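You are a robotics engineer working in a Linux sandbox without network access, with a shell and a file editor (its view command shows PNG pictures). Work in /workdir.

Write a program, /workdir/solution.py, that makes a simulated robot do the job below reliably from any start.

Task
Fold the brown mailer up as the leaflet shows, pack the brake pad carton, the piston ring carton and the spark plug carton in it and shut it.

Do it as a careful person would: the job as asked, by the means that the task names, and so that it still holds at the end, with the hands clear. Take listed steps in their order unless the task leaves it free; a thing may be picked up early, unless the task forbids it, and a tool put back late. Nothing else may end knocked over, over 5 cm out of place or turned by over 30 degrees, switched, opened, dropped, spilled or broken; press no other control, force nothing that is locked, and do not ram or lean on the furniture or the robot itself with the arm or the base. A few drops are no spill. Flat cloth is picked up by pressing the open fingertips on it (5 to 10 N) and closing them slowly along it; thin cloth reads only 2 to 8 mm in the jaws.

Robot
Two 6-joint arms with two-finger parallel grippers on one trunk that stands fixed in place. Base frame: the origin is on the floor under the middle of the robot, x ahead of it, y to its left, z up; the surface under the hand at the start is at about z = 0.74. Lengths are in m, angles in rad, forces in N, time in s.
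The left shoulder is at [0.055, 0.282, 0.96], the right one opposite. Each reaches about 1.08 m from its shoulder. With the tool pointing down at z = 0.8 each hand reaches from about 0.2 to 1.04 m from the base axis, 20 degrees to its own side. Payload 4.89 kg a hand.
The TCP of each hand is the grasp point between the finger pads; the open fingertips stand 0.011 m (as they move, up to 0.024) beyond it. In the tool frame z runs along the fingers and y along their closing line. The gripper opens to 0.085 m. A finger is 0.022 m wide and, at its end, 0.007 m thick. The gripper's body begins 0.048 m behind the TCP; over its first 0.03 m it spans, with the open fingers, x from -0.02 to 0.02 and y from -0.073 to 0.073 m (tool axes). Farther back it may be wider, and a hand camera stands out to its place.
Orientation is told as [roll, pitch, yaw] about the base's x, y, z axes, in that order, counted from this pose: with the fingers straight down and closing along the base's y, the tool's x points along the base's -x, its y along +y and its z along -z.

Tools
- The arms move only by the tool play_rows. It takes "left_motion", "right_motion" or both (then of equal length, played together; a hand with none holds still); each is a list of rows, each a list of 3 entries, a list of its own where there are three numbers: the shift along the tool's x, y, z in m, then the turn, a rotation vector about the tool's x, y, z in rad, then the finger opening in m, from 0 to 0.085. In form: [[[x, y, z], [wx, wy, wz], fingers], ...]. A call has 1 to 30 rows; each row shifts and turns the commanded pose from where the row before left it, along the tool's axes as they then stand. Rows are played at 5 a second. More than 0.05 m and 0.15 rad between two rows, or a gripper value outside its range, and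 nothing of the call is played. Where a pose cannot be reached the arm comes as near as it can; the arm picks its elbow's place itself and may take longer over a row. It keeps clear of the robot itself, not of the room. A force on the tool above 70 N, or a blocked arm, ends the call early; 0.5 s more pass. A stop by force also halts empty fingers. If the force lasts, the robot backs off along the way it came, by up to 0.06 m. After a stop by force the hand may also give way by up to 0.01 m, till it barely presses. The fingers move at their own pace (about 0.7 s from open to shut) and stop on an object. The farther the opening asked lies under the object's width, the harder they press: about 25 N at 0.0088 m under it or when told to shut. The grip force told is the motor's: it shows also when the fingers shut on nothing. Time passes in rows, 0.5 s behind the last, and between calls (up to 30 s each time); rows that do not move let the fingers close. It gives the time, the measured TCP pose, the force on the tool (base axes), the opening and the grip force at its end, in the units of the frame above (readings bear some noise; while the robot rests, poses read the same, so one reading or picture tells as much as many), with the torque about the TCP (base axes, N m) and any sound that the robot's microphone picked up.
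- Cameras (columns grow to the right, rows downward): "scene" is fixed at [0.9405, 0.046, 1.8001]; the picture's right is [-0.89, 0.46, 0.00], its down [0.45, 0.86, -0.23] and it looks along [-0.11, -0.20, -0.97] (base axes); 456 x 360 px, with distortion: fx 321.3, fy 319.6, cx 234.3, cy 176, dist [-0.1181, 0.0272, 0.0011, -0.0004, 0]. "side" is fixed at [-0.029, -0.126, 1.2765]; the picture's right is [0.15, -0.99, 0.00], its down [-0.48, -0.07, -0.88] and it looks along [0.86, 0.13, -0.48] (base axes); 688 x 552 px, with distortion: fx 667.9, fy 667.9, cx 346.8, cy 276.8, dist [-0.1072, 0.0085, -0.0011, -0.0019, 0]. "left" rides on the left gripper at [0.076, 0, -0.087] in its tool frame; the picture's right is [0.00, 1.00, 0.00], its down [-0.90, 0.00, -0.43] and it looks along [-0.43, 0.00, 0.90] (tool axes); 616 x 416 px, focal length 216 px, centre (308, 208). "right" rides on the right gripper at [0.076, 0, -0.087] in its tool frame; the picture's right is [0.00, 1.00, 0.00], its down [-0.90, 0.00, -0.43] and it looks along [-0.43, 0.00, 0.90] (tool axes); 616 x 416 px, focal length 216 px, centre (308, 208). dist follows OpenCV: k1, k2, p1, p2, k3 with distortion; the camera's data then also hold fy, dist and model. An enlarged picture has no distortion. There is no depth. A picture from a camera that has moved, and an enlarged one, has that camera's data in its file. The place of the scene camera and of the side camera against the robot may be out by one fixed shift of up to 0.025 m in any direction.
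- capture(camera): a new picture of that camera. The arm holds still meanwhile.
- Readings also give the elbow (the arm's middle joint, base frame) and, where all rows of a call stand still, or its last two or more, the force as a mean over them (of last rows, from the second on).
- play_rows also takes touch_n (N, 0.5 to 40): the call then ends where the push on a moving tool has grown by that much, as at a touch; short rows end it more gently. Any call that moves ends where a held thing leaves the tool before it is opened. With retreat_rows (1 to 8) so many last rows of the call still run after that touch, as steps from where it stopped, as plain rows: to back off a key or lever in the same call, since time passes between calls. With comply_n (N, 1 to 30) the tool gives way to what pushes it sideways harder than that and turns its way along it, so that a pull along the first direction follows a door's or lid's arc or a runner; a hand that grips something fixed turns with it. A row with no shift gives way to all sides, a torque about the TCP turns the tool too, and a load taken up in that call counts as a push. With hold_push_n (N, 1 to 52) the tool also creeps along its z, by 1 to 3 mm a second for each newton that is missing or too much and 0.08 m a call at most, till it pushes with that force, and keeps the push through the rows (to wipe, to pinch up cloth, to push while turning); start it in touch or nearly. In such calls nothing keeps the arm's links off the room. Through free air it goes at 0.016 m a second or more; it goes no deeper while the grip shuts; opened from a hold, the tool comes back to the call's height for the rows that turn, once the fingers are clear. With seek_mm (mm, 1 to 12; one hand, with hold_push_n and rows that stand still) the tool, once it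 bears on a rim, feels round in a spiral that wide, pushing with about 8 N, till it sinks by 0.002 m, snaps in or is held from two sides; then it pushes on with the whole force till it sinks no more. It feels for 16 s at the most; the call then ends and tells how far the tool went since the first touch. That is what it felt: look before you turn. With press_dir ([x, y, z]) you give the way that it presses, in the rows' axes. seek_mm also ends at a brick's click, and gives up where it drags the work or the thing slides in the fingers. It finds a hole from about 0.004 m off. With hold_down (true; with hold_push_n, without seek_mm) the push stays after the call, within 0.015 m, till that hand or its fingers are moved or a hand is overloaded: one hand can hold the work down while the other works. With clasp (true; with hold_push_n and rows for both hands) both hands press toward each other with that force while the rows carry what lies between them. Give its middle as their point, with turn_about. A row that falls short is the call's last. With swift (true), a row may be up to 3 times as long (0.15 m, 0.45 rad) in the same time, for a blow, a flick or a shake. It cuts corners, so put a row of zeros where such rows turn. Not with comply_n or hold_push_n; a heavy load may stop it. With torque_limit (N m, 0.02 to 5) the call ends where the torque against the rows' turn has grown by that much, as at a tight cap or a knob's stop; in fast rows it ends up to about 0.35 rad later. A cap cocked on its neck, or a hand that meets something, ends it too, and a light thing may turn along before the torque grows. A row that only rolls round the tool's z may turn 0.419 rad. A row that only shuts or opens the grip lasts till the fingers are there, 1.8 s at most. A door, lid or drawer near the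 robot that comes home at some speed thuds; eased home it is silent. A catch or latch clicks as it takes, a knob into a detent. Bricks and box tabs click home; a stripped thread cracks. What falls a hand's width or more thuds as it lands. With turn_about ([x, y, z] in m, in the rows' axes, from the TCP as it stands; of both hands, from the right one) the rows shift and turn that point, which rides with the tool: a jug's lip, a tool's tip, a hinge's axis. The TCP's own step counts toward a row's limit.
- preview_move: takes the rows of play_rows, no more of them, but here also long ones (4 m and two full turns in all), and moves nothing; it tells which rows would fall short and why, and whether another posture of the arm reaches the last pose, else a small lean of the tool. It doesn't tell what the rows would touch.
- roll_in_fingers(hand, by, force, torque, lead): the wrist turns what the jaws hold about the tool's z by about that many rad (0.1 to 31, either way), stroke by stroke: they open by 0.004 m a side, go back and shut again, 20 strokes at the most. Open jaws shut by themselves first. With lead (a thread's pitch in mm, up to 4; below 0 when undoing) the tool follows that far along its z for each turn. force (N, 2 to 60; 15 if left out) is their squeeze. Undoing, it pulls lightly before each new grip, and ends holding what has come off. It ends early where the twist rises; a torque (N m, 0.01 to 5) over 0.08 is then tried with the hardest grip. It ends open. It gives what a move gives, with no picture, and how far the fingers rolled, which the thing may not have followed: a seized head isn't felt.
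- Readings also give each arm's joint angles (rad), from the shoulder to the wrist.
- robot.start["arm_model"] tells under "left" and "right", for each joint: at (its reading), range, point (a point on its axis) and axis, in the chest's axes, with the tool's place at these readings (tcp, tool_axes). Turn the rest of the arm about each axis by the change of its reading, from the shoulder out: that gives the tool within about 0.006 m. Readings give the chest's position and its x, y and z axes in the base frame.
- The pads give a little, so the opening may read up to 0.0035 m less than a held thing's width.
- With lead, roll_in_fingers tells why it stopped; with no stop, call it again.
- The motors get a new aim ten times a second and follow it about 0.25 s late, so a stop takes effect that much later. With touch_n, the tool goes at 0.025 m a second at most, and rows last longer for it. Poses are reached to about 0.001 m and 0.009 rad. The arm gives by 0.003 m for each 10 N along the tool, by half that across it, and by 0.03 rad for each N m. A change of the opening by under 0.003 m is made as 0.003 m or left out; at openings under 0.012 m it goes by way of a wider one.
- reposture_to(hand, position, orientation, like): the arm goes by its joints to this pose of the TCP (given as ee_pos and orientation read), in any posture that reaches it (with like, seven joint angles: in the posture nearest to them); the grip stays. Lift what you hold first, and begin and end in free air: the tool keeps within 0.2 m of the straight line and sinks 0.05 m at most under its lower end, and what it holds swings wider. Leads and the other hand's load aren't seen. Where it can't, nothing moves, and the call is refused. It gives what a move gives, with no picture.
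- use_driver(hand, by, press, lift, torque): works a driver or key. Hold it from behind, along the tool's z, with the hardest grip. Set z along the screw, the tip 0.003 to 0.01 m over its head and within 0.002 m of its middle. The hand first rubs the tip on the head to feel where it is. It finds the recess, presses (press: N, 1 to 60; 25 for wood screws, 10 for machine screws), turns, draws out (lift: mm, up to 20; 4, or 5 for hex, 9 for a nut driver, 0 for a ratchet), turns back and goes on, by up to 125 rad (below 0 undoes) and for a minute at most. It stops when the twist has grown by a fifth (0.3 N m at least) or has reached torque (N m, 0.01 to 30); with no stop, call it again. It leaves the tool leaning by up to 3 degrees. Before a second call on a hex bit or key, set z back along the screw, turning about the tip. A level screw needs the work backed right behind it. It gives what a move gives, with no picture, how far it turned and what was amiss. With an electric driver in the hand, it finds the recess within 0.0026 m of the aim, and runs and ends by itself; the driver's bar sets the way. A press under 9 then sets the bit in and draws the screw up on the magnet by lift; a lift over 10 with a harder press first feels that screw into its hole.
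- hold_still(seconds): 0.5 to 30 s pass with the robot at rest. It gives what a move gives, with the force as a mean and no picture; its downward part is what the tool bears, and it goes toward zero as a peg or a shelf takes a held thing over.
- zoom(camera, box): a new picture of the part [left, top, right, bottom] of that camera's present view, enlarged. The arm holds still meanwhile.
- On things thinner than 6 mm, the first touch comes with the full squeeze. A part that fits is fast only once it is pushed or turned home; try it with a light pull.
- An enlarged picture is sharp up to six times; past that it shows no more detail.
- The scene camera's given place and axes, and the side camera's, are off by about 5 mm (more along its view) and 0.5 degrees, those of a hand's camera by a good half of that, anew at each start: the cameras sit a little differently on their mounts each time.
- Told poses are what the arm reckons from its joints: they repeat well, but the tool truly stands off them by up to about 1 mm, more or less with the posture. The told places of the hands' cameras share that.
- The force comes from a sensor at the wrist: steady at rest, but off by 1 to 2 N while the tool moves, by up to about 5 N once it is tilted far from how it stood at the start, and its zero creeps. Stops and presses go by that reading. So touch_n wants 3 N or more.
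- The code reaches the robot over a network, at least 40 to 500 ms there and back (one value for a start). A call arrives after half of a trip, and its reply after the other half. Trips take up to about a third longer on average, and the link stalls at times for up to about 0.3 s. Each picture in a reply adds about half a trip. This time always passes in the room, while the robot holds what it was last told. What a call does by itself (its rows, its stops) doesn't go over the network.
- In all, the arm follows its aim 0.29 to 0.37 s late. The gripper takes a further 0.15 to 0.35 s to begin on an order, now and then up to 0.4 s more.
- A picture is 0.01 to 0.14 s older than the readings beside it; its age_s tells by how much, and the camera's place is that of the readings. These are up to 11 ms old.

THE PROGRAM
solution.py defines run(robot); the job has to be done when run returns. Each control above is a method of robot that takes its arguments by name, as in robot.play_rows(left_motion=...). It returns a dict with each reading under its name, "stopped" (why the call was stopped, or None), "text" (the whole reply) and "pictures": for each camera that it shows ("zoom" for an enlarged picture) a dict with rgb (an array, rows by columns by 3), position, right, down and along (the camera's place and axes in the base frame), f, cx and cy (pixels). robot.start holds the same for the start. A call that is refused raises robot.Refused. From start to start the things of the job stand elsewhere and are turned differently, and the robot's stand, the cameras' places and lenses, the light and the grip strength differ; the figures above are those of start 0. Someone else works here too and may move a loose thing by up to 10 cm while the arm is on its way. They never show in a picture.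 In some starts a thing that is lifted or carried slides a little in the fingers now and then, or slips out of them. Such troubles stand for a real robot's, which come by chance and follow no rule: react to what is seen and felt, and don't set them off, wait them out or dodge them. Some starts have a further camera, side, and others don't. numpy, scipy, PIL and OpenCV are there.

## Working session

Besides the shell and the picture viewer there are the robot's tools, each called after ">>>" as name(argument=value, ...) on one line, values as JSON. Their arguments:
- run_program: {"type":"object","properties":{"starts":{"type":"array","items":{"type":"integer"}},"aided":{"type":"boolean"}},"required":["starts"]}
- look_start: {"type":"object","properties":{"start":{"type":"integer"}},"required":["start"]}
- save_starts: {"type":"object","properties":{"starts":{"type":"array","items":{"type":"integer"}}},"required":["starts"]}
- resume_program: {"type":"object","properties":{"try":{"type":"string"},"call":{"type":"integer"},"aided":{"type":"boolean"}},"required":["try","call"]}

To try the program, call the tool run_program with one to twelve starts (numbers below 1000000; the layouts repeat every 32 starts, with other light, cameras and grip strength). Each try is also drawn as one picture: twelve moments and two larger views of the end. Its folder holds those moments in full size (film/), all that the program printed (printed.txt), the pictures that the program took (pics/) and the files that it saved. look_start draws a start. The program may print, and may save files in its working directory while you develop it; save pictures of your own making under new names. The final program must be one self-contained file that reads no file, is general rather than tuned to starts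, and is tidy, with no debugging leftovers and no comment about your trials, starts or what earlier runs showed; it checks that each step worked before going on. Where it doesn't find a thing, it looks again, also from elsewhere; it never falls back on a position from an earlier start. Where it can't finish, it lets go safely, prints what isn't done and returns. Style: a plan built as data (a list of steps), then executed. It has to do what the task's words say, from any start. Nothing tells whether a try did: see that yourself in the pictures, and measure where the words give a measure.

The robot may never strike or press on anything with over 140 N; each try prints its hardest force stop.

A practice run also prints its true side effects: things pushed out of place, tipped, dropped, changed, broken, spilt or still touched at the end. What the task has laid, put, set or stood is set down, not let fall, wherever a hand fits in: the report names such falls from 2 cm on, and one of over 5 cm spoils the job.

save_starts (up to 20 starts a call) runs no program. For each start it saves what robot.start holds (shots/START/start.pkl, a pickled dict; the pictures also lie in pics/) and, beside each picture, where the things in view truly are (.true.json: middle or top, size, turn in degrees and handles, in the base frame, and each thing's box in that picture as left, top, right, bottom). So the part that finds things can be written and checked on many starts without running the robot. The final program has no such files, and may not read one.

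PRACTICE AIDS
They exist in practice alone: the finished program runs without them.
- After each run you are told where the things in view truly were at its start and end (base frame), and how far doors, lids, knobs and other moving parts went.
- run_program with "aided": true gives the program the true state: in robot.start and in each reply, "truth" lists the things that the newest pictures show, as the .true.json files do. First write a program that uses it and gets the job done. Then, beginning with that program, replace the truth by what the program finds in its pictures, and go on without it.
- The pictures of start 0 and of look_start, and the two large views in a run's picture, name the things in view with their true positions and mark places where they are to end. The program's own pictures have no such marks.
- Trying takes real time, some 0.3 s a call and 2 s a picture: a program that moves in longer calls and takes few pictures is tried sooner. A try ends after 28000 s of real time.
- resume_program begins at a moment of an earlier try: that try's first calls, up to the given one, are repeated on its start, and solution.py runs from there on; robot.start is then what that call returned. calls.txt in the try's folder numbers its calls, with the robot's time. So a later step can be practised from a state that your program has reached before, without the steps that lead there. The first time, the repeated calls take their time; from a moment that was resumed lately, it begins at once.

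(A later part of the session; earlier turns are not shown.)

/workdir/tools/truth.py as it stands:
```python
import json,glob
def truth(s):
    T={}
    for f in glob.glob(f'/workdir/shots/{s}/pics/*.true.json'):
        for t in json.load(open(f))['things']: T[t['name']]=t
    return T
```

```bash
cd /workdir && cat src/b_vision.py
```

```text
# --------------------------------------------------------------------------- seeing

# Ranges of r = log(red / green), b = log(blue / green) and r + b / 2, counted from the table's green.
COLOURS = {
    "card": ((0.28, 0.90), (-0.90, 0.08), (0.20, 0.56)),
    "red": ((0.50, 3.00), (-0.45, 0.45), (0.62, 3.00)),
    "blue": ((-2.00, 0.16), (0.42, 3.00), (-2.00, 3.00)),
    "yellow": ((0.25, 0.90), (-3.00, -0.45), (-2.00, 0.16)),
    "grey": ((0.14, 0.38), (0.10, 0.36), (0.00, 1.00)),
}
CELL = 4
MOUNT_PLAY = np.array([3, 3, 3, 0.006, 0.006, 0.006])

Match = namedtuple("Match", "spot folds support")


class View:
    """A picture, with its camera's place in the table frame."""

    def __init__(self, picture, hands, mount):
        self.picture, self.hands, self.mount = picture, hands, mount
        self.axes = np.array([picture[name] for name in ("right", "down", "along")]).T
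        level = np.log(cv2.GaussianBlur(np.asarray(picture["rgb"], np.float32), (0, 0), 0.7) + 2)
        tint = level[..., ::2] - level[..., 1:2]
        green = (tint < -0.09).all(axis=2)
        if green.sum() < 200:
            green[:] = True
        self.tint = tint - np.median(tint[green], axis=0)
        self.light = level[..., 1] - np.median(level[green][:, 1])
        self.table = np.clip((0.3 - np.linalg.norm(self.tint, axis=2)) / 0.17, 0, 1)

    def colour(self, name):
        low, high = np.array(COLOURS[name]).T
        values = self.tint @ np.float32([[1, 0, 1], [0, 1, 0.5]])
        return ((values > low) & (values < high)).all(axis=2).astype(np.float32)

    def thing_and_ground(self, colour):
        """The pixels of a thing, and those of what it may lie on."""
        thing, ground = self.colour(colour), self.table
        if colour != "card":
            ground = cv2.dilate(ground + self.colour("card"), np.ones((5, 5))) * (1 - thing)
        return thing, ground

    def grain(self):
        """Along edges on or beside card, the cosine and sine of twice their direction."""
        image = cv2.GaussianBlur(np.dstack([self.light, self.tint[..., 0]]), (0, 0), 1)
        dy, dx = np.gradient(image, axis=(0, 1))
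        tensor = cv2.GaussianBlur(np.stack([dy ** 2 - dx ** 2, -2 * dx * dy, dx ** 2 + dy ** 2], 2).sum(axis=3), (0, 0), 1)
        return tensor[..., :2] / (tensor[..., 2:] + 0.02 ** 2) * cv2.dilate(self.colour("card"), np.ones((9, 9)))[..., None]

    def over_table(self):
        """The pixels that have the table top behind whatever they show."""
        lens = self.picture
        rays = (grid(*map(np.arange, self.table.shape[::-1]), lens["f"]) - (lens["cx"], lens["cy"], 0)) @ self.axes.T
        camera = np.array(lens["position"]) * 1000
        ground = camera + rays * (camera[2] - self.hands.table_height) / np.maximum(-rays[..., 2:], 1)
        ground = place(inverse(self.hands.table), ground)[..., :2]
        return ((ground > 0) & (ground < TABLE)).all(axis=2)

    def ahead(self, points):
        """Table-frame points in the camera's frame."""
        points = place(self.hands.table, points) + (0, 0, self.hands.table_height)
        points = (points - np.array(self.picture["position"]) * 1000) @ self.axes
        return points + self.mount[:3] + np.cross(self.mount[3:], points)

    def project(self, points):
        lens, points = self.picture, self.ahead(points)
        rays = points[..., :2] / np.maximum(points[..., 2:], 10)
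        if lens.get("dist") is not None:
            spread = np.minimum((rays ** 2).sum(axis=-1, keepdims=True), 1.5)
            rays *= 1 + lens["dist"][0] * spread + lens["dist"][1] * spread ** 2
        return rays * (lens["f"], lens.get("fy", lens["f"])) + (lens["cx"] - 0.5, lens["cy"] - 0.5)

    def silhouette(self, slabs):
        mask = np.zeros(self.table.shape, np.uint8)
        for piece in slabs:
            corners = np.round(self.project(piece.reshape(-1, 3)) * 8).astype(np.int32)
            cv2.fillConvexPoly(mask, cv2.convexHull(corners), 1, shift=3)
        return mask


def sample(image, pixels):
    return cv2.remap(image.astype(np.float32), pixels.astype(np.float32), None, cv2.INTER_LINEAR)


def grid(xs, ys, z=0):
    return np.dstack(np.meshgrid(xs, ys, [z])).astype(float)


def outline_points(view, slabs):
    """Points on a shape's outline in a view, as weights of its corners, with outward normals."""
    corners = np.concatenate([piece.reshape(-1, 3) for piece in slabs])
    rows, first = [], 0
    for piece in slabs:
        count = piece.shape[1]
        middle = view.project(piece).mean(axis=(0, 1))
        for a in range(count):
            b = (a + 1) % count
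            cuts = int(np.linalg.norm(piece[0, a] - piece[0, b]) / 4)
            rows += [(first + a, first + b, count, (k + 0.5) / cuts, *middle) for k in range(cuts)]
        first += 2 * count
    rows = np.array(rows)
    (a, b, other), share, index = rows[:, :3].T.astype(int), rows[:, 3], np.arange(len(rows))
    weights = np.zeros((2, len(rows), len(corners)))
    for face in (0, 1):
        weights[face, index, a + face * other] = 1 - share
        weights[face, index, b + face * other] = share
    pixels = view.project(weights @ corners)
    along = view.project(weights[0] @ corners + (corners[b] - corners[a]) / 100) - pixels[0]
    normals = along[:, ::-1] * (1, -1) / (np.linalg.norm(along, axis=1, keepdims=True) + 1e-9)
    normals *= np.sign(((pixels.mean(axis=0) - rows[:, 4:]) * normals).sum(axis=1, keepdims=True))
    outer = (pixels * normals).sum(axis=2).argmax(axis=0)
    beside = pixels[outer, index, None] + normals[:, None] * np.array([[2.0], [4.0]])
    free = (sample(1 - view.silhouette(slabs), beside) > 0.9).all(axis=1)
    return weights[outer, index][free], normals[free]


def find_edges(view, thing, ground, slabs, reach):
    """Where the thing's colour meets that of its ground, within `reach` pixels of a shape's outline."""
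    weights, normals = outline_points(view, slabs)
    pixels = view.project(weights @ np.concatenate([piece.reshape(-1, 3) for piece in slabs]))
    if not len(pixels):
        return weights, normals, pixels
    offsets = np.arange(-reach - 4, reach + 4.1, 0.5)
    lines = pixels[:, None] + normals[:, None] * offsets[:, None]
    ground = sample(ground, lines)
    inside = uniform_filter1d(sample(thing, lines), 7, axis=1)[:, 4:-12]
    outside = uniform_filter1d(ground, 7, axis=1)[:, 12:-4]
    offsets, index = offsets[8:-8], np.arange(len(pixels))
    best = (inside * outside - 0.2 * np.abs(offsets) / reach).argmax(axis=1)
    balance = uniform_filter1d(ground, 11, axis=1)[:, 8:-8][index, best]
    edges = pixels + normals * (offsets[best] + 5.5 * (0.5 - balance))[:, None]
    clear = (inside * outside)[index, best] > 0.45
    return weights[clear], normals[clear], edges[clear]


def match(views, colour, shape, spot, folds=None, loose=(), reaches=(12, 6, 3, 3), calibrate=False):
    """Fits a shape's spot, its loose creases and, if asked, the cameras' mounts to the views."""
    folds = folds or {}
    images = [view.thing_and_ground(colour) for view in views]
    mounts = list({id(view.mount): view.mount for view in views}.values()) if calibrate else []
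    expected = np.r_[spot, [folds.get(name, 0) for name in loose], np.zeros(6 * len(mounts)), 0]
    play = np.r_[100, 100, 100, np.full(len(loose), 4), np.tile(MOUNT_PLAY / 3, len(mounts)), 0.1 if calibrate else 0.5]

    def model(scaled):
        values = expected + scaled * play
        for mount, correction in zip(mounts, values[3 + len(loose):-1].reshape(-1, 6)):
            mount[:] = correction
        bent = {**folds, **dict(zip(loose, values[3:]))}
        return [place(values[:3], piece) for piece in shape(bent)], values, bent

    def misses(scaled, edges):
        slabs, values, _ = model(scaled)
        corners = np.concatenate([piece.reshape(-1, 3) for piece in slabs])
        return np.concatenate([((view.project(weights @ corners) - pixels) * normals).sum(axis=1) + values[-1]
                               for view, (weights, normals, pixels) in zip(views, edges)])

    def costs(scaled, edges, scale):
        miss = misses(scaled, edges)
        return np.r_[np.sign(miss) * scale * np.sqrt(np.log1p((miss / scale) ** 2)), scaled]

    scaled = np.zeros(len(play))
    for reach in reaches:
        slabs = model(scaled)[0]
        edges = [find_edges(view, *pair, slabs, reach) for view, pair in zip(views, images)]
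        scaled = least_squares(costs, scaled, args=(edges, reach / 3), method="lm", ftol=1e-3).x
    support = int((np.abs(misses(scaled, edges)) < 1).sum())
    _, values, bent = model(scaled)
    return Match(np.r_[values[:2], wrap(values[2])], bent, support)


def find_table(view):
    """The table's front left corner, as a spot: a green top of its size, with no green around it."""
    cell, count = 10, 181
    axis = np.arange(1 - count, count) * cell
    cells = grid(axis, axis)
    green = sample(view.table, view.project(cells))
    ahead = (np.linalg.norm(cells, axis=2) < 1100) & (cells[..., 1] > TABLE[1] / 2)
    options = []
    for yaw in np.arange(-180, 0, 1.5):
        aligned = sample(green, place((0, 0, yaw), cells)[..., :2] / cell + count - 1)
        top, wider = (cv2.boxFilter(aligned, -1, (TABLE // cell + rim).tolist(), normalize=False) for rim in (1, 11))
        score = (top - 4 * (wider - top)) * ahead
        middle = cells[np.unravel_index(score.argmax(), score.shape)]
        options.append((score.max(), compose((0, 0, yaw), middle - np.r_[TABLE / 2, 0])))
    score, spot = max(options, key=lambda option: option[0])
    if score * cell ** 2 < 0.1 * TABLE.prod():
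        raise Trouble("the table is not in sight")
    return spot


def edge_points(views, cells):
    """Where each column of cells first comes onto the table."""
    points = []
    for view in views:
        pixels = view.project(cells)
        green, bright = sample(view.table, pixels), sample(view.light > -0.9, pixels)
        for column, first in enumerate(np.argmax(green > 0.5, axis=0)):
            if 5 < first < len(cells) - 10 and bright[first - 5, column] \
                    and green[first + 3:first + 9, column].min() > 0.7:
                points.append(cells[first - 1:first + 1, column, :2].mean(axis=0))
    if len(points) < 15:
        raise Trouble("the table's edge is not in sight")
    return np.float32(points)


def find_corner(views):
    """The table's front left corner more exactly, from views taken over the table."""
    across = np.arange(-90, 90)
    front = edge_points(views, grid(np.arange(60, TABLE[0] - 200, 8), across))
    end = edge_points(views, grid(across, np.arange(60, TABLE[1] - 60, 8)).swapaxes(0, 1))
    dx, dy, x, y = cv2.fitLine(front, cv2.DIST_L1, 0, 0.01, 0.001).ravel()
    edge = np.array([x, y, np.degrees(np.arctan(dy / dx))], float)
    return compose(edge, (np.median(place(inverse(edge), end)[:, 0]), 0, 0))


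def find_patches(views, images, z=0, extent=TABLE):
    """Patches over the table that the images mark and no view shows as bare, largest first."""
    cells = grid(np.arange(0, extent[0], CELL), np.arange(5, extent[1], CELL), z)
    pixels = [view.project(cells) for view in views]
    marked = sum(sample(image, at) > 0.5 for image, at in zip(images, pixels))
    bare = sum(sample(view.table, at) > 0.8 for view, at in zip(views, pixels))
    mask = cv2.morphologyEx(((marked > 0) & (bare == 0)).astype(np.uint8), cv2.MORPH_CLOSE, np.ones((3, 3)))
    count, labels = cv2.connectedComponents(cv2.morphologyEx(mask, cv2.MORPH_OPEN, np.ones((3, 3))))
    return sorted((cells[labels == label][:, :2] for label in range(1, count)), key=len, reverse=True)


def find_blank(views):
    """The spot of the flat mailer, wherever it lies."""
    patches = find_patches(views, [view.colour("card") for view in views])
    if not patches or len(patches[0]) * CELL ** 2 < 30000:
        raise Trouble("the mailer is not in sight")
    seen = patches[0][::len(patches[0]) // 300]
    guesses = [compose(np.r_[seen.mean(axis=0), yaw], np.r_[-BLANK.mean(axis=0), 0]) for yaw in range(0, 360, 12)]
    for spot, _ in product(guesses, range(12)):
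        laid = place(spot, BLANK)
        spot[:2] += 3 * (seen - laid[cdist(seen, laid).argmin(axis=1)]).mean(axis=0)
    guesses.sort(key=lambda spot: cdist(seen, place(spot, BLANK)).min(axis=1).mean())
    return max((match(views, "card", mailer_shape, spot) for spot in guesses[:5]), key=lambda fit: fit.support).spot


def cover(views, images, slabs, spot):
    """The sum of the images' pixels that a shape covers in the views."""
    laid = [place(spot, piece) for piece in slabs]
    return sum(image[view.silhouette(laid) > 0].sum() for view, image in zip(views, images))


def climb(gain, spot, steps, ratio):
    """Walks from a spot to a better one while there is any, turning by a degree for `ratio` mm of a step."""
    gain, spot, ways = cache(gain), tuple(spot), np.array(list(product((0, 1, -1), repeat=3))) / (1, 1, ratio)
    for step in steps:
        last = None
        while spot != last:
            last, spot = spot, max(map(tuple, spot + step * ways), key=gain)
    return np.array(spot)


def top_contrast(views, images, slabs, spot):
    """How much stronger the images are just inside a carton's top face than just outside."""
    rim = rim_points(slabs)
    band = place(spot, [rim * np.r_[1 + way * 1.5 / rim.max(axis=0)[:2], 1] for way in (-1, 1)])
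    return sum(((1, -1) @ sample(image, view.project(band))).sum() for view, image in zip(views, images))


def find_carton(views, carton, ground):
    """The spot of a carton, or None. `ground` tells the height of what a point has under it."""
    images = [view.colour(carton.colour) for view in views]
    best, most = None, 0
    for points in find_patches(views, images, carton.height / 2):
        if 0.3 < len(points) * CELL ** 2 / (carton.length * carton.width) < 4:
            middle, _, yaw = cv2.minAreaRect(points.astype(np.float32))
            slabs = carton_shape(carton, ground(middle))
            for turn in (0, 45, 90, 135):
                fit = match(views, carton.colour, lambda _: slabs, np.r_[middle, yaw + turn], reaches=(16, 8, 4, 4))
                covered = cover(views, [image - 0.3 for image in images], slabs, fit.spot)
                if fit.support > 15 and covered > most:
                    best, most = fit.spot, covered
    if best is not None and ground(best):
        # In the box a carton's sides are dark, and it tints the card beside it.
        images = [image * np.ptp(view.picture["rgb"], axis=2) for view, image in zip(views, images)]
        best = climb(partial(top_contrast, views, images, carton_shape(carton, ground(best))), best, (2, 1, 0.5), 1)
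    return best


def find_leaflet(views):
    """The left end, right end and front of the leaflet's stand."""
    paper = [view.colour("grey") * (view.light > 0.15) for view in views]
    patches = find_patches(views, paper, extent=TABLE - 30)
    if not patches or len(patches[0]) * CELL ** 2 < 8000:
        return TABLE[[0, 0, 1]]
    low, high = np.percentile(patches[0], [0.5, 99.5], axis=0)
    return np.array([low[0], high[0], low[1]])


def follow_mailer(views, spot, folds):
    """Walks from a spot to the one where the mailer's shape covers the most card and the least table."""
    images = [view.colour("card") * view.over_table() - view.table for view in views]
    gain = partial(cover, views, images, mailer_shape(folds))
    spot = climb(gain, spot, (40, 20, 10, 5), 3)
    return Match(spot, folds, gain(spot))


def measure_fold(views, spot, folds, name, angles):
    """The angle of one crease at which the mailer's edges lie best on edges in the views."""
    grains = [view.grain() for view in views]

    def evidence(angle):
        panels = [place(spot, piece.mean(axis=0)) for piece in mailer_shape({**folds, name: angle})]
        edges = np.hstack([np.linspace(panel[:-1], panel[1:], 14)[1:-1] for panel in panels])
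        middles = np.vstack([np.tile(panel.mean(axis=0), (len(panel) - 1, 1)) for panel in panels])
        total = 0
        for view, grain in zip(views, grains):
            pixels = view.project(edges)
            twice = 2 * heading((pixels[-1] - pixels[0]).T)
            total += (sample(grain, pixels) * np.c_[cos(twice), sin(twice)]).sum(axis=2) \
                - sample(view.table, view.project(0.75 * edges + 0.25 * middles))
        return total.sum(axis=0) @ np.linalg.norm(edges[-1] - edges[0], axis=1)

    return max(angles, key=evidence)
```

```bash
cd /workdir && cat tools/fake.py; cat tools/ed.py; cat tools/brief.sh; cat tools/build.py; ls tools src
```

```text
"""dry run of solution.py: reach, joint 7, hand-hand clearance, wall clearance.  usage: fake.py START [U V yaw]"""
import sys,os,pickle,numpy as np,copy
sys.path[:0]=['/workdir/tools','/workdir']
from truth import truth
from scipy.spatial.transform import Rotation as Rot
from scipy.spatial import cKDTree
R0=np.diag([-1.,1,-1])
def tipoff(g): return float(np.interp(g,[0,10,20,30,40,50,60,70,80,85],[24.3,24.2,23.7,22.9,21.7,20.1,18.1,15.7,12.7,11]))
def ik(h,p,R):
    s=1 if h=='left' else -1; B=np.array([60,420*s,960.]); W=p-242*R[:,2]; d=W-B
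    a=np.arctan2(d[1],d[0])+s*np.arcsin(134/np.hypot(*d[:2])); f=np.array([np.cos(a),np.sin(a),0]); l=s*np.array([-f[1],f[0],0])
    w=np.cross(R[:,2],l)*s; w/=np.linalg.norm(w); W1=W-100*w+134*l; r=(W1-B)@f; z=W1[2]-B[2]; D=np.hypot(r,z)
    e=np.arctan2(z,r)+np.arccos(np.clip((425**2+D*D-392**2)/(850*D),-1,1)); E=B+425*(f*np.cos(e)+[0,0,np.sin(e)])
    q7=np.degrees(np.arctan2(np.cross(-w,R[:,0])@R[:,2],-w@R[:,0]))
    caps=[(B-138*l,E-138*l,52),(E-10*l,E-150*l,60),(E,W1,40),(W1+58*l,W1-134*l,42),(W-130*w,W,42),(W-20*R[:,2],W+110*R[:,2],40)]
    return min(817-D,np.hypot(max(W1[0]-160,0),max(W1[2]-800,0))-66,np.hypot(np.hypot(*(W1-B)[:2]),max(z,0))-150),q7,caps
def box(x,y,h,d=6):
    g=np.stack(np.meshgrid(*[np.linspace(a,b,max(2,int(abs(b-a)/d)+1)) for a,b in(x,y,h)]),-1).reshape(-1,3); return g
_G={}
def grip(g):
    g=round(g/5)*5
    if g not in _G:
        o=24.3-tipoff(g); P=[]
        for s in(-1,1):
            P+=[box((-11,11),(s*g/2,s*(g/2+6.5)),(0,37),4),box((-7,7),(s*g/2,s*(g/2+12.5)),(6,42),4),box((-13,13),(s*g/2,s*(g/2+31)),(43,55))]
            a=np.array([g/2+25,50]); b=np.array([np.interp(g,[0,40,85],[55,60,60]),np.interp(g,[0,40,85],[86,93,96])])
            for t in np.linspace(0,1,9):
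                c=a+(b-a)*t; P.append(box((-16,16),(s*(c[0]-6),s*(c[0]+6)),(c[1]-6,c[1]+6)))
                c=np.array([g/2+7,45])*(1-t)+t*np.array([13,100-o]); P.append(box((-19,19),(s*(c[0]-5),s*(c[0]+5)),(c[1]-4,c[1]+4)))
        P+=[box((-15,15),(-35,35),(72-o,125-o)),box((63,96),(-12,12),(106-o,138-o)),box((-53,-33),(-15,15),(106-o,143-o)),box((37,63),(-5,5),(130-o,148-o))]
        t=np.linspace(0,6.28,30); P+=[np.c_[37.5*np.cos(t),37.5*np.sin(t),t*0+z-o] for z in range(124,170,6)]
        P=np.vstack(P); P[:,2]=tipoff(g)-P[:,2]; _G[g]=P
    return _G[g]
def capp(c): return np.vstack([np.c_[np.linspace(a,b,14),np.full(14,r)] for a,b,r in c])
class Fake:
    class Refused(Exception): pass
    def __init__(s,st,pose=None):
        s.start=pickle.load(open(f'/workdir/shots/{st}/start.pkl','rb')); s.T=truth(st); s.start['truth']=copy.deepcopy(list(s.T.values())); s.pose=pose
        if pose and os.environ.get('ATPOSE'): s.reply0(); s.start['truth']=list(s.T.values())
        s.P={h:[np.array(s.start[h+'_ee_pos'])*1000,Rot.from_euler('xyz',s.start[h+'_orientation']).as_matrix()@R0,85] for h in('left','right')}; s.t=0; s.n=0
    def reply0(s):
        if s.pose: U,V,y=s.pose; s.T['brown mailer'].update(centre=[(U+V)*.0007071,(V-U)*.0007071,.741],yaw=y-45)
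    def reply(s,stop=None):
        s.reply0(); r=dict(s.start); r.update(text='time',stopped=stop,time=s.t,truth=list(s.T.values()))
        for h,(p,R,g) in s.P.items(): r[h+'_ee_pos']=list(p/1000); r[h+'_orientation']=list(Rot.from_matrix(R@R0).as_euler('xyz')); r[h+'_finger_gap']=g/1000
        return r
    def play_rows(s,left_motion=None,right_motion=None,**kw):
        M={h:m for h,m in(('left',left_motion),('right',right_motion)) if m}; s.n+=1; worst=[999,0,999,0,999]; stop=None
        for i in range(len(next(iter(M.values())))):
            s.t+=.2; C={}; G={}
            for h in s.P:
                p,R,g=s.P[h]
                if h in M:
                    d,w,g=M[h][i]; assert np.linalg.norm(d)<=.05 and np.linalg.norm(w)<=.15 or kw.get('swift'),(d,w)
                    p=p+R@np.array(d)*1000; R=R@Rot.from_rotvec(w).as_matrix(); g*=1000; s.P[h]=[p,R,g]
                m,q7,c=ik(h,p,R); C[h]=capp(c); G[h]=p+grip(g)@R.T
                if h in M:
                    worst[0]=min(worst[0],m); worst[1]=max(worst[1],abs(q7)); worst[3]=max(worst[3],(C[h]@[.7071,.7071,0,1]).max(),(G[h]@[.7071,.7071,0]).max())
                    worst[4]=min(worst[4],G[h][(grip(g)[:,2]<tipoff(g)-15)&(G[h]@[.7071,.7071,0]>(s.pose[1]-95 if s.pose else 0)),2].min(initial=999)-740)
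                    worst[4]=min(worst[4],(C[h][:,2]-C[h][:,3]).min()-775)
                    if 'touch_n' in kw and G[h][:,2].min()<740.3: stop='touch'
            d=cKDTree(G['left']).query(G['right'])[0].min()
            for a,b in(('left','right'),('right','left')): d=min(d,(cKDTree(G[a]).query(C[b][:,:3])[0]-C[b][:,3]).min())
            d=min(d,(np.linalg.norm(C['left'][:,None,:3]-C['right'][None,:,:3],axis=2)-C['left'][:,None,3]-C['right'][None,:,3]).min()); worst[2]=min(worst[2],d)
            if stop: break
        s.t+=.8; f=sys._getframe(1); names=[]
        while f: names.append(f.f_code.co_name+':'+str(f.f_lineno)); f=f.f_back
        name=[n for n in names if n.split(':')[0] not in('go','mv','hold','free','<module>')][0]
        bad=worst[0]<25 or worst[1]>165 or worst[2]<30 or worst[3]>(s.pose[1]+480 if s.pose else 800) or worst[4]<5
        if bad or os.environ.get('ALL'): print(f'#{s.n} t{s.t:.0f} {name} reach {worst[0]:.0f} q7 {worst[1]:.0f} hands {worst[2]:.0f} V {worst[3]:.0f} table {worst[4]:.0f}')
        return s.reply(stop)
    def capture(s,camera): s.n+=1; r=s.reply(); r['pictures']={camera:s.start['pictures'].get(camera,s.start['pictures']['left'])}; return r
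    def zoom(s,camera,box): return s.capture(camera)
    def hold_still(s,seconds): s.n+=1; return s.reply()
if __name__=='__main__':
    import solution; os.chdir('/workdir/tmp'); open('log.txt','w')
    f=Fake(int(sys.argv[1]),[float(a) for a in sys.argv[2:5]]); solution.run(f); print('calls',f.n,'time',round(f.t))
A,B,C,D=('/workdir/src/'+n+'.py' for n in('a_core','b_vision','c_plan','d_job'))
def sub(f,a,b):
    s=open(f).read(); assert s.count(a)==1,(a,s.count(a)); open(f,'w').write(s.replace(a,b))
def between(f,a,z,b):
    s=open(f).read(); i=s.index(a); j=s.index(z,i); open(f,'w').write(s[:i]+b+s[j:])
#!/bin/bash
# brief.sh NNN : steps and troubles of a batch
cd /workdir; n=${1:-$(ls -d runs/* | tail -1 | cut -c6-8)}
for d in runs/${n}_*; do echo "--- $d"; grep -E '^(!!|==)|>>' $d/log.txt | grep -vE '>> (touch|LEFT-TOOL.{13,15}|heard: click(, click)?)$' | awk -v W=${W:-150} '/^==/{if(t||0){print substr($0,1,W)};t=0;l=$0;next}{print substr($0,1,W); if(/^!!/)t=1}END{print substr(l,1,W+20)}' | head -${N:-14}; done; date
"""build.py final | build.py dev [cheat] [last=K] [from=runs/NNN_startS:K]"""
import sys,glob,base64
src=''.join(open(f).read() for f in sorted(glob.glob('/workdir/src/*.py'))); A=dict((a.split('=')+[1])[:2] for a in sys.argv[1:])
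if 'final' not in A:
    st,first='',0
    if 'from' in A:
        d,k=A['from'].split(':'); f=sorted(glob.glob(f'/workdir/{d}/state_{k}_*.pkl'),key=lambda f:int(f[:-4].split('_')[-1]))[0]; st=base64.b64encode(open(f,'rb').read()).decode(); first=int(k); print('resume call',f[:-4].split('_')[-1])
    src+=open('/workdir/dev/wrap.py').read()+f"\nCHEAT={'cheat' in A}; FIRST={first}; LAST={A.get('last',99)}; STATE={st!r}\n"
    if 'tries' in A: src+=f"TRIES={A['tries']}\n"
    if 'extra' in A: src+=open('/workdir/dev/'+A['extra']+'.py').read()
open('/workdir/solution.py','w').write(src); compile(src,'solution.py','exec'); print(len(src.split('\n')),'lines')
src:
a_core.py
b_vision.py
c_plan.py
d_job.py

tools:
brief.sh
build.py
col.py
design.py
dry.py
dryall.sh
ed.py
fake.py
last.sh
layouts.pkl
layouts.py
lk.py
mk.py
montage.py
rect.py
t_cart.py
t_corner.py
t_fold.py
t_mail.py
t_surv.py
t_table.py
tables.py
tables2.py
truth.py
```

```bash
cd /workdir && cat dev/wrap.py; grep -n "^==\|^!!" runs/062_start37/log.txt | cut -c1-220; awk '/^== *1/{p=1} p' runs/062_start37/log.txt | head -30 | cut -c1-260
```

```text
# ===== DEV WRAPPER =====
import pickle, sys, base64, traceback
np.set_printoptions(precision=1, suppress=True, linewidth=250)
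SHORT={'front wall':'F','back wall':'B','lid':'Lid','tuck flap':'T','left front ear':'LFE','right front ear':'RFE','left back ear':'LBE','right back ear':'RBE',
 'left outer wall':'LO','left wall top':'LT','left inner wall':'LI','right outer wall':'RO','right wall top':'RT','right inner wall':'RI','left lid wing':'LW','right lid wing':'RW'}
MINE={'front':'F','back':'B','lid':'Lid','tuck':'T','left front ear':'LFE','right front ear':'RFE','left back ear':'LBE','right back ear':'RBE',
 'left wall':'LO','left rim':'LT','left lining':'LI','right wall':'RO','right rim':'RT','right lining':'RI','left wing':'LW','right wing':'RW'}
def log(*a): open('log.txt','a').write(' '.join(str(x) for x in a)+'\n')
def fm(v,k=0): return ','.join(f'{x:.{k}f}' for x in v)
class Spy:
    def __init__(s,robot):
        s.r=robot; s.Refused=robot.Refused; s.start=robot.start; s.n=0; s.T={}; s.P={}; s.job=None; s.pics=[]; s.upd(robot.start); s.k=0
    def upd(s,r): s.T.update({t['name'].replace('brown mailer ',''):t for t in r.get('truth',[])})
    def true(s,name):
        t=s.T.get(name)
        return None if t is None else compose(inverse(s.job.hands.table),np.r_[np.array(t['centre'][:2])*1000,t['yaw']])
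    def angles(s,all=False):
        o=[]
        for n,a in SHORT.items():
            if n in s.T and (abs(s.T[n]['now']-s.P.get(n,0))>=2 and not all or all and abs(s.T[n]['now'])>=2):
                s.P[n]=s.T[n]['now']; o.append(f"{a}={s.P[n]:.0f}")
        m=s.job.site.mailer
        if m is not None:
            for n in ['brown mailer']+[c.name for c in CARTONS]:
                if n in s.T:
                    t=s.T[n]; k=np.r_[np.array(t['centre'])*1000,t['yaw'],t.get('tilt',0)]
                    if np.abs(k-s.P.get(n,k)).max()>1.5 or all and n[:5]=='brown':
                        o.append(f"{n[:3] if n[:5]!='brown' else ''}@{fm(compose(inverse(m),s.true(n)))}"+(f"z{k[2]-740:.0f}" if n[:5]!='brown' or k[2]>743 else '')+(f" tilt{k[4]:.0f}" if k[4] else '')); s.P[n]=k
                    s.P.setdefault(n,k)
        return ' '.join(o)
    def __getattr__(s,name):
        def call(**kw):
            r=getattr(s.r,name)(**kw); s.n+=1; s.upd(r); H=s.job.hands
            if name=='capture': s.pics.append((kw['camera'],r['pictures'][kw['camera']])); return r
            f=sys._getframe(1)
            while f.f_code.co_name in('move','move_both'): f=f.f_back
            old,H.reply=H.reply,r; o=[]
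            for side,h in HANDS.items():
                if h+'_motion' in kw:
                    m=H.pose(side,True); e=place((0,0,-H.table[2]-H.frame[2]),H.tcp(side)[0]-H.aim[side][0])
                    o.append(f"{h[0].upper()} {fm(m[:2])},{m[2]:.1f} F{fm(place((0,0,-H.table[2]-H.frame[2]),H.force(side)))} g{m[6]:.1f}"+(f"/{r[h+'_finger_force']:.0f}N" if m[6]>.5 and r[h+'_finger_force']>2 else '')+(' ERR'+fm(e) if np.linalg.norm(e)>2.5 else ''))
            H.reply=old
            extra=[l[:110] for l in r['text'].split('\n') if not l.startswith(('time','left_','right_','chest','left joints','right joints','stops so far','hardest press','head pan'))]
            extra=['touch' if 'changed by as much' in e else 'LEFT-TOOL '+e[11:24] if 'left the tool' in e else e for e in extra]
            log(f"#{s.n} {f.f_code.co_name}",*o,'|',s.angles(),*(['>>']+extra if extra else []))
            return r
        return call
_Job=Job
def _init(self,robot,_o=Job.__init__):
    _o(self,Spy(robot)); self.robot.job=self
    if STATE:
        d=pickle.loads(base64.b64decode(STATE)); self.robot.n=d['n']; self.robot.T={**d['T'],**self.robot.T}
        self.hands.__dict__.update(d['hands']); self.site.__dict__.update(d['site']); self.mounts=d['mounts']
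        self.site.cartons={c:d['cartons'][c.name] for c in CARTONS if c.name in d['cartons']}
Job.__init__=_init
def _state(self):
    return dict(n=self.robot.n,T=dict(self.robot.T),mounts=self.mounts,hands={k:v for k,v in self.hands.__dict__.items() if k in('table','table_height','frame','opening')},
                site={k:v for k,v in self.site.__dict__.items() if k not in('hands','cartons')},cartons={c.name:v for c,v in self.site.cartons.items()})
def _views(self,*sides,_o=Job.views):
    s=self.robot; s.pics=[]; v=_o(self,*sides)
    pickle.dump(dict(_state(self),pics=s.pics,step=s.k,caller=sys._getframe(1).f_code.co_name),open(f'look_{s.n:03d}.pkl','wb')); return v
Job.views=_views
def _see(self,views,*a,_o=Job.see_mailer,**k):
    r=_o(self,views,*a,**k); s=self.robot; t=s.true('brown mailer'); site=self.site; inv={v:k for k,v in SHORT.items()}
    e=compose(inverse(t),site.mailer) if t is not None else site.mailer
    log(f'  see#{s.n} err',fm(e,1),'->',r,*[f"{MINE[n]}={a:.0f}"+(f"({s.T[inv[MINE[n]]]['now']:.0f})" if inv[MINE[n]] in s.T else '') for n,a in site.folds.items() if inv[MINE[n]] not in s.T or abs(a-s.T[inv[MINE[n]]]['now'])>6])
    if CHEAT and t is not None and np.abs(e).max()>3: site.mailer=t; log('!! used truth',fm(e,1))
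    return r
Job.see_mailer=_see
def _cart(self,views,*a,_o=Job.see_cartons,**k):
    old=dict(self.site.cartons); r=_o(self,views,*a,**k); o=[]
    for c,sp in self.site.cartons.items():
        t=self.robot.true(c.name); m=90 if c.length==c.width else 180
        if sp is not old.get(c): o.append(c.colour+(' err '+fm(np.r_[sp[:2]-t[:2],(sp[2]-t[2]+m/2)%m-m/2]) if t is not None else ' '+fm(sp)))
    log(f'  cartons#{self.robot.n}',*o); return r
Job.see_cartons=_cart
def _perform(self,step,_o=Job.perform):
    s=self.robot; s.k=k=PLAN.index(step)
    if k<FIRST or k>LAST+1: return
    pickle.dump(_state(self),open(f'state_{k}_{s.n}.pkl','wb')); n=s.n
    if k>LAST: return
    try: return _o(self,step)
    finally: log(f'== {k} {step.title} #{n}-{s.n} t{self.hands.reply["time"]:.0f}',s.angles(True))
Job.perform=_perform
def _ti(self,m): Exception.__init__(self,m); log('!! Trouble',m)
Trouble.__init__=_ti
def run(robot,_o=run):
    try: _o(robot)
    except Exception as e: log('!! END',type(e).__name__,e,'' if isinstance(e,Trouble) else traceback.format_exc())
def snap(job,name,at=(0,0,40),rad=170,cam='side'):
    s=job.robot; H=job.hands
    if not hasattr(s,'cams') or not isinstance(s.cams,dict): s.cams={}
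    if cam not in s.cams:
        try: s.cams[cam]=s.capture(camera=cam)['pictures'][cam]
        except s.Refused: return snap(job,name,at,rad,'scene')
    c=s.cams[cam]; v=View(c,H,np.zeros(6)); p=place(job.site.mailer,at); u,w=v.project(p); k=c['f']*rad/v.ahead(p)[2]; Hh,Ww=c['rgb'].shape[:2]
    r=s.r.zoom(camera=cam,box=[int(max(0,u-k)),int(max(0,w-k*.78)),int(min(Ww,u+k)),int(min(Hh,w+k*.78))]); s.n+=1; s.upd(r)
    cv2.imwrite(name+'.png',r['pictures']['zoom']['rgb'][:,:,::-1]); log('  pic',name,s.angles())
4:== 0 find the things #0-7 t13 @1,-0,1
141:!! Trouble the mailer does not come to lie at the table's edge
159:== 1 slide the mailer to the table's edge #7-172 t315 @0,0,0
172:!! Trouble the back panel does not stand as it should
189:!! Trouble the back panel does not stand as it should
206:!! Trouble the back panel does not stand as it should
223:!! Trouble the back panel does not stand as it should
224:== 2 raise the back wall #172-239 t464 B=26 LW=51 @1,1,-0
== 1 slide the mailer to the table's edge #7-172 t315 @0,0,0
#173 raise_back_wall L -149,175,38.1 F-1,-2,1 g0.0 R -0,-95,13.3 F3,-0,-2 g85.2 | 
#174 raise_back_wall R -0,-95,-2.6 F3,0,0 g85.2 | F=-3 @1,-6,0z29 tilt21
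#175 raise_back_wall L -114,174,38.1 F-1,-2,1 g0.0 | 
#176 raise_back_wall R -1,-95,6.2 F3,-0,-3 g85.2 | @2,-4,0z21 tilt13
#177 raise_back_wall R 0,-11,18.0 F5,1,4 g85.2 ERR0,1,4 | F=3 B=9 Lid=5 LW=11 @3,-3,-1z9 tilt6
#178 hold_down R 0,-11,11.6 F4,3,20 g85.6 ERR0,1,-3 | B=15 Lid=8 LW=24 @3,-3,-1
#179 raise_back_wall L -79,78,96.3 F-13,1,1 g0.0 ERR-3,0,2 | B=67 LW=97 @6,-3,-3
#180 raise_back_wall L -35,29,57.1 F-0,-1,1 g0.0 | B=22 Lid=-1 LW=55
#181 raise_back_wall L -190,137,101.7 F-0,-2,0 g0.0 | 
#182 ease_off R -1,-12,21.6 F5,-0,-3 g85.2 ERR-1,-1,-10 | 
#183 stand_by L -214,59,130.8 F-1,-0,-0 g0.0 R 215,61,130.8 F1,-1,-0 g0.0 | 
  see#185 err -0.5,-0.9,0.2 -> 309
!! Trouble the back panel does not stand as it should
#186 draw_back L -237,52,199.3 F-1,-1,-0 g0.0 | 
#187 draw_back R 220,75,199.5 F1,0,-1 g0.0 | 
#188 stand_by L -215,60,129.6 F-1,-0,0 g0.0 R 215,60,130.9 F1,-0,-1 g0.0 | 
  see#190 err -0.6,-0.9,0.2 -> 310
#191 raise_back_wall L -150,175,38.1 F-1,-2,1 g0.0 R 0,-92,11.4 F3,-0,-3 g85.2 | 
#192 raise_back_wall R 0,-92,-4.9 F3,-0,0 g85.2 | F=-3 @0,-10,1z34 tilt27
#193 raise_back_wall L -113,174,37.9 F-1,-2,0 g0.0 | 
#194 raise_back_wall R 0,-93,5.5 F2,-3,-0 g85.2 | @1,-1,-0z8 tilt5
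#195 raise_back_wall R -0,-13,13.1 F4,-0,-3 g85.2 | @1,-1,-0
#196 hold_down R 0,-13,11.4 F5,1,23 g85.6 ERR0,-1,-3 | F=-0
#197 raise_back_wall L -76,77,95.0 F-2,-2,-0 g0.0 | B=28
#198 raise_back_wall L -35,29,57.0 F-2,-1,-0 g0.0 | 
#199 raise_back_wall L -191,137,101.2 F-1,-2,0 g0.0 | 
#200 ease_off R -0,-13,21.3 F4,-0,-3 g85.2 ERR-0,-0,-10 | 
#201 stand_by L -215,60,130.2 F-0,-0,0 g0.0 R 215,60,130.3 F1,-0,-1 g0.0 | 
  see#203 err -0.3,-0.6,0.2 -> 303
```

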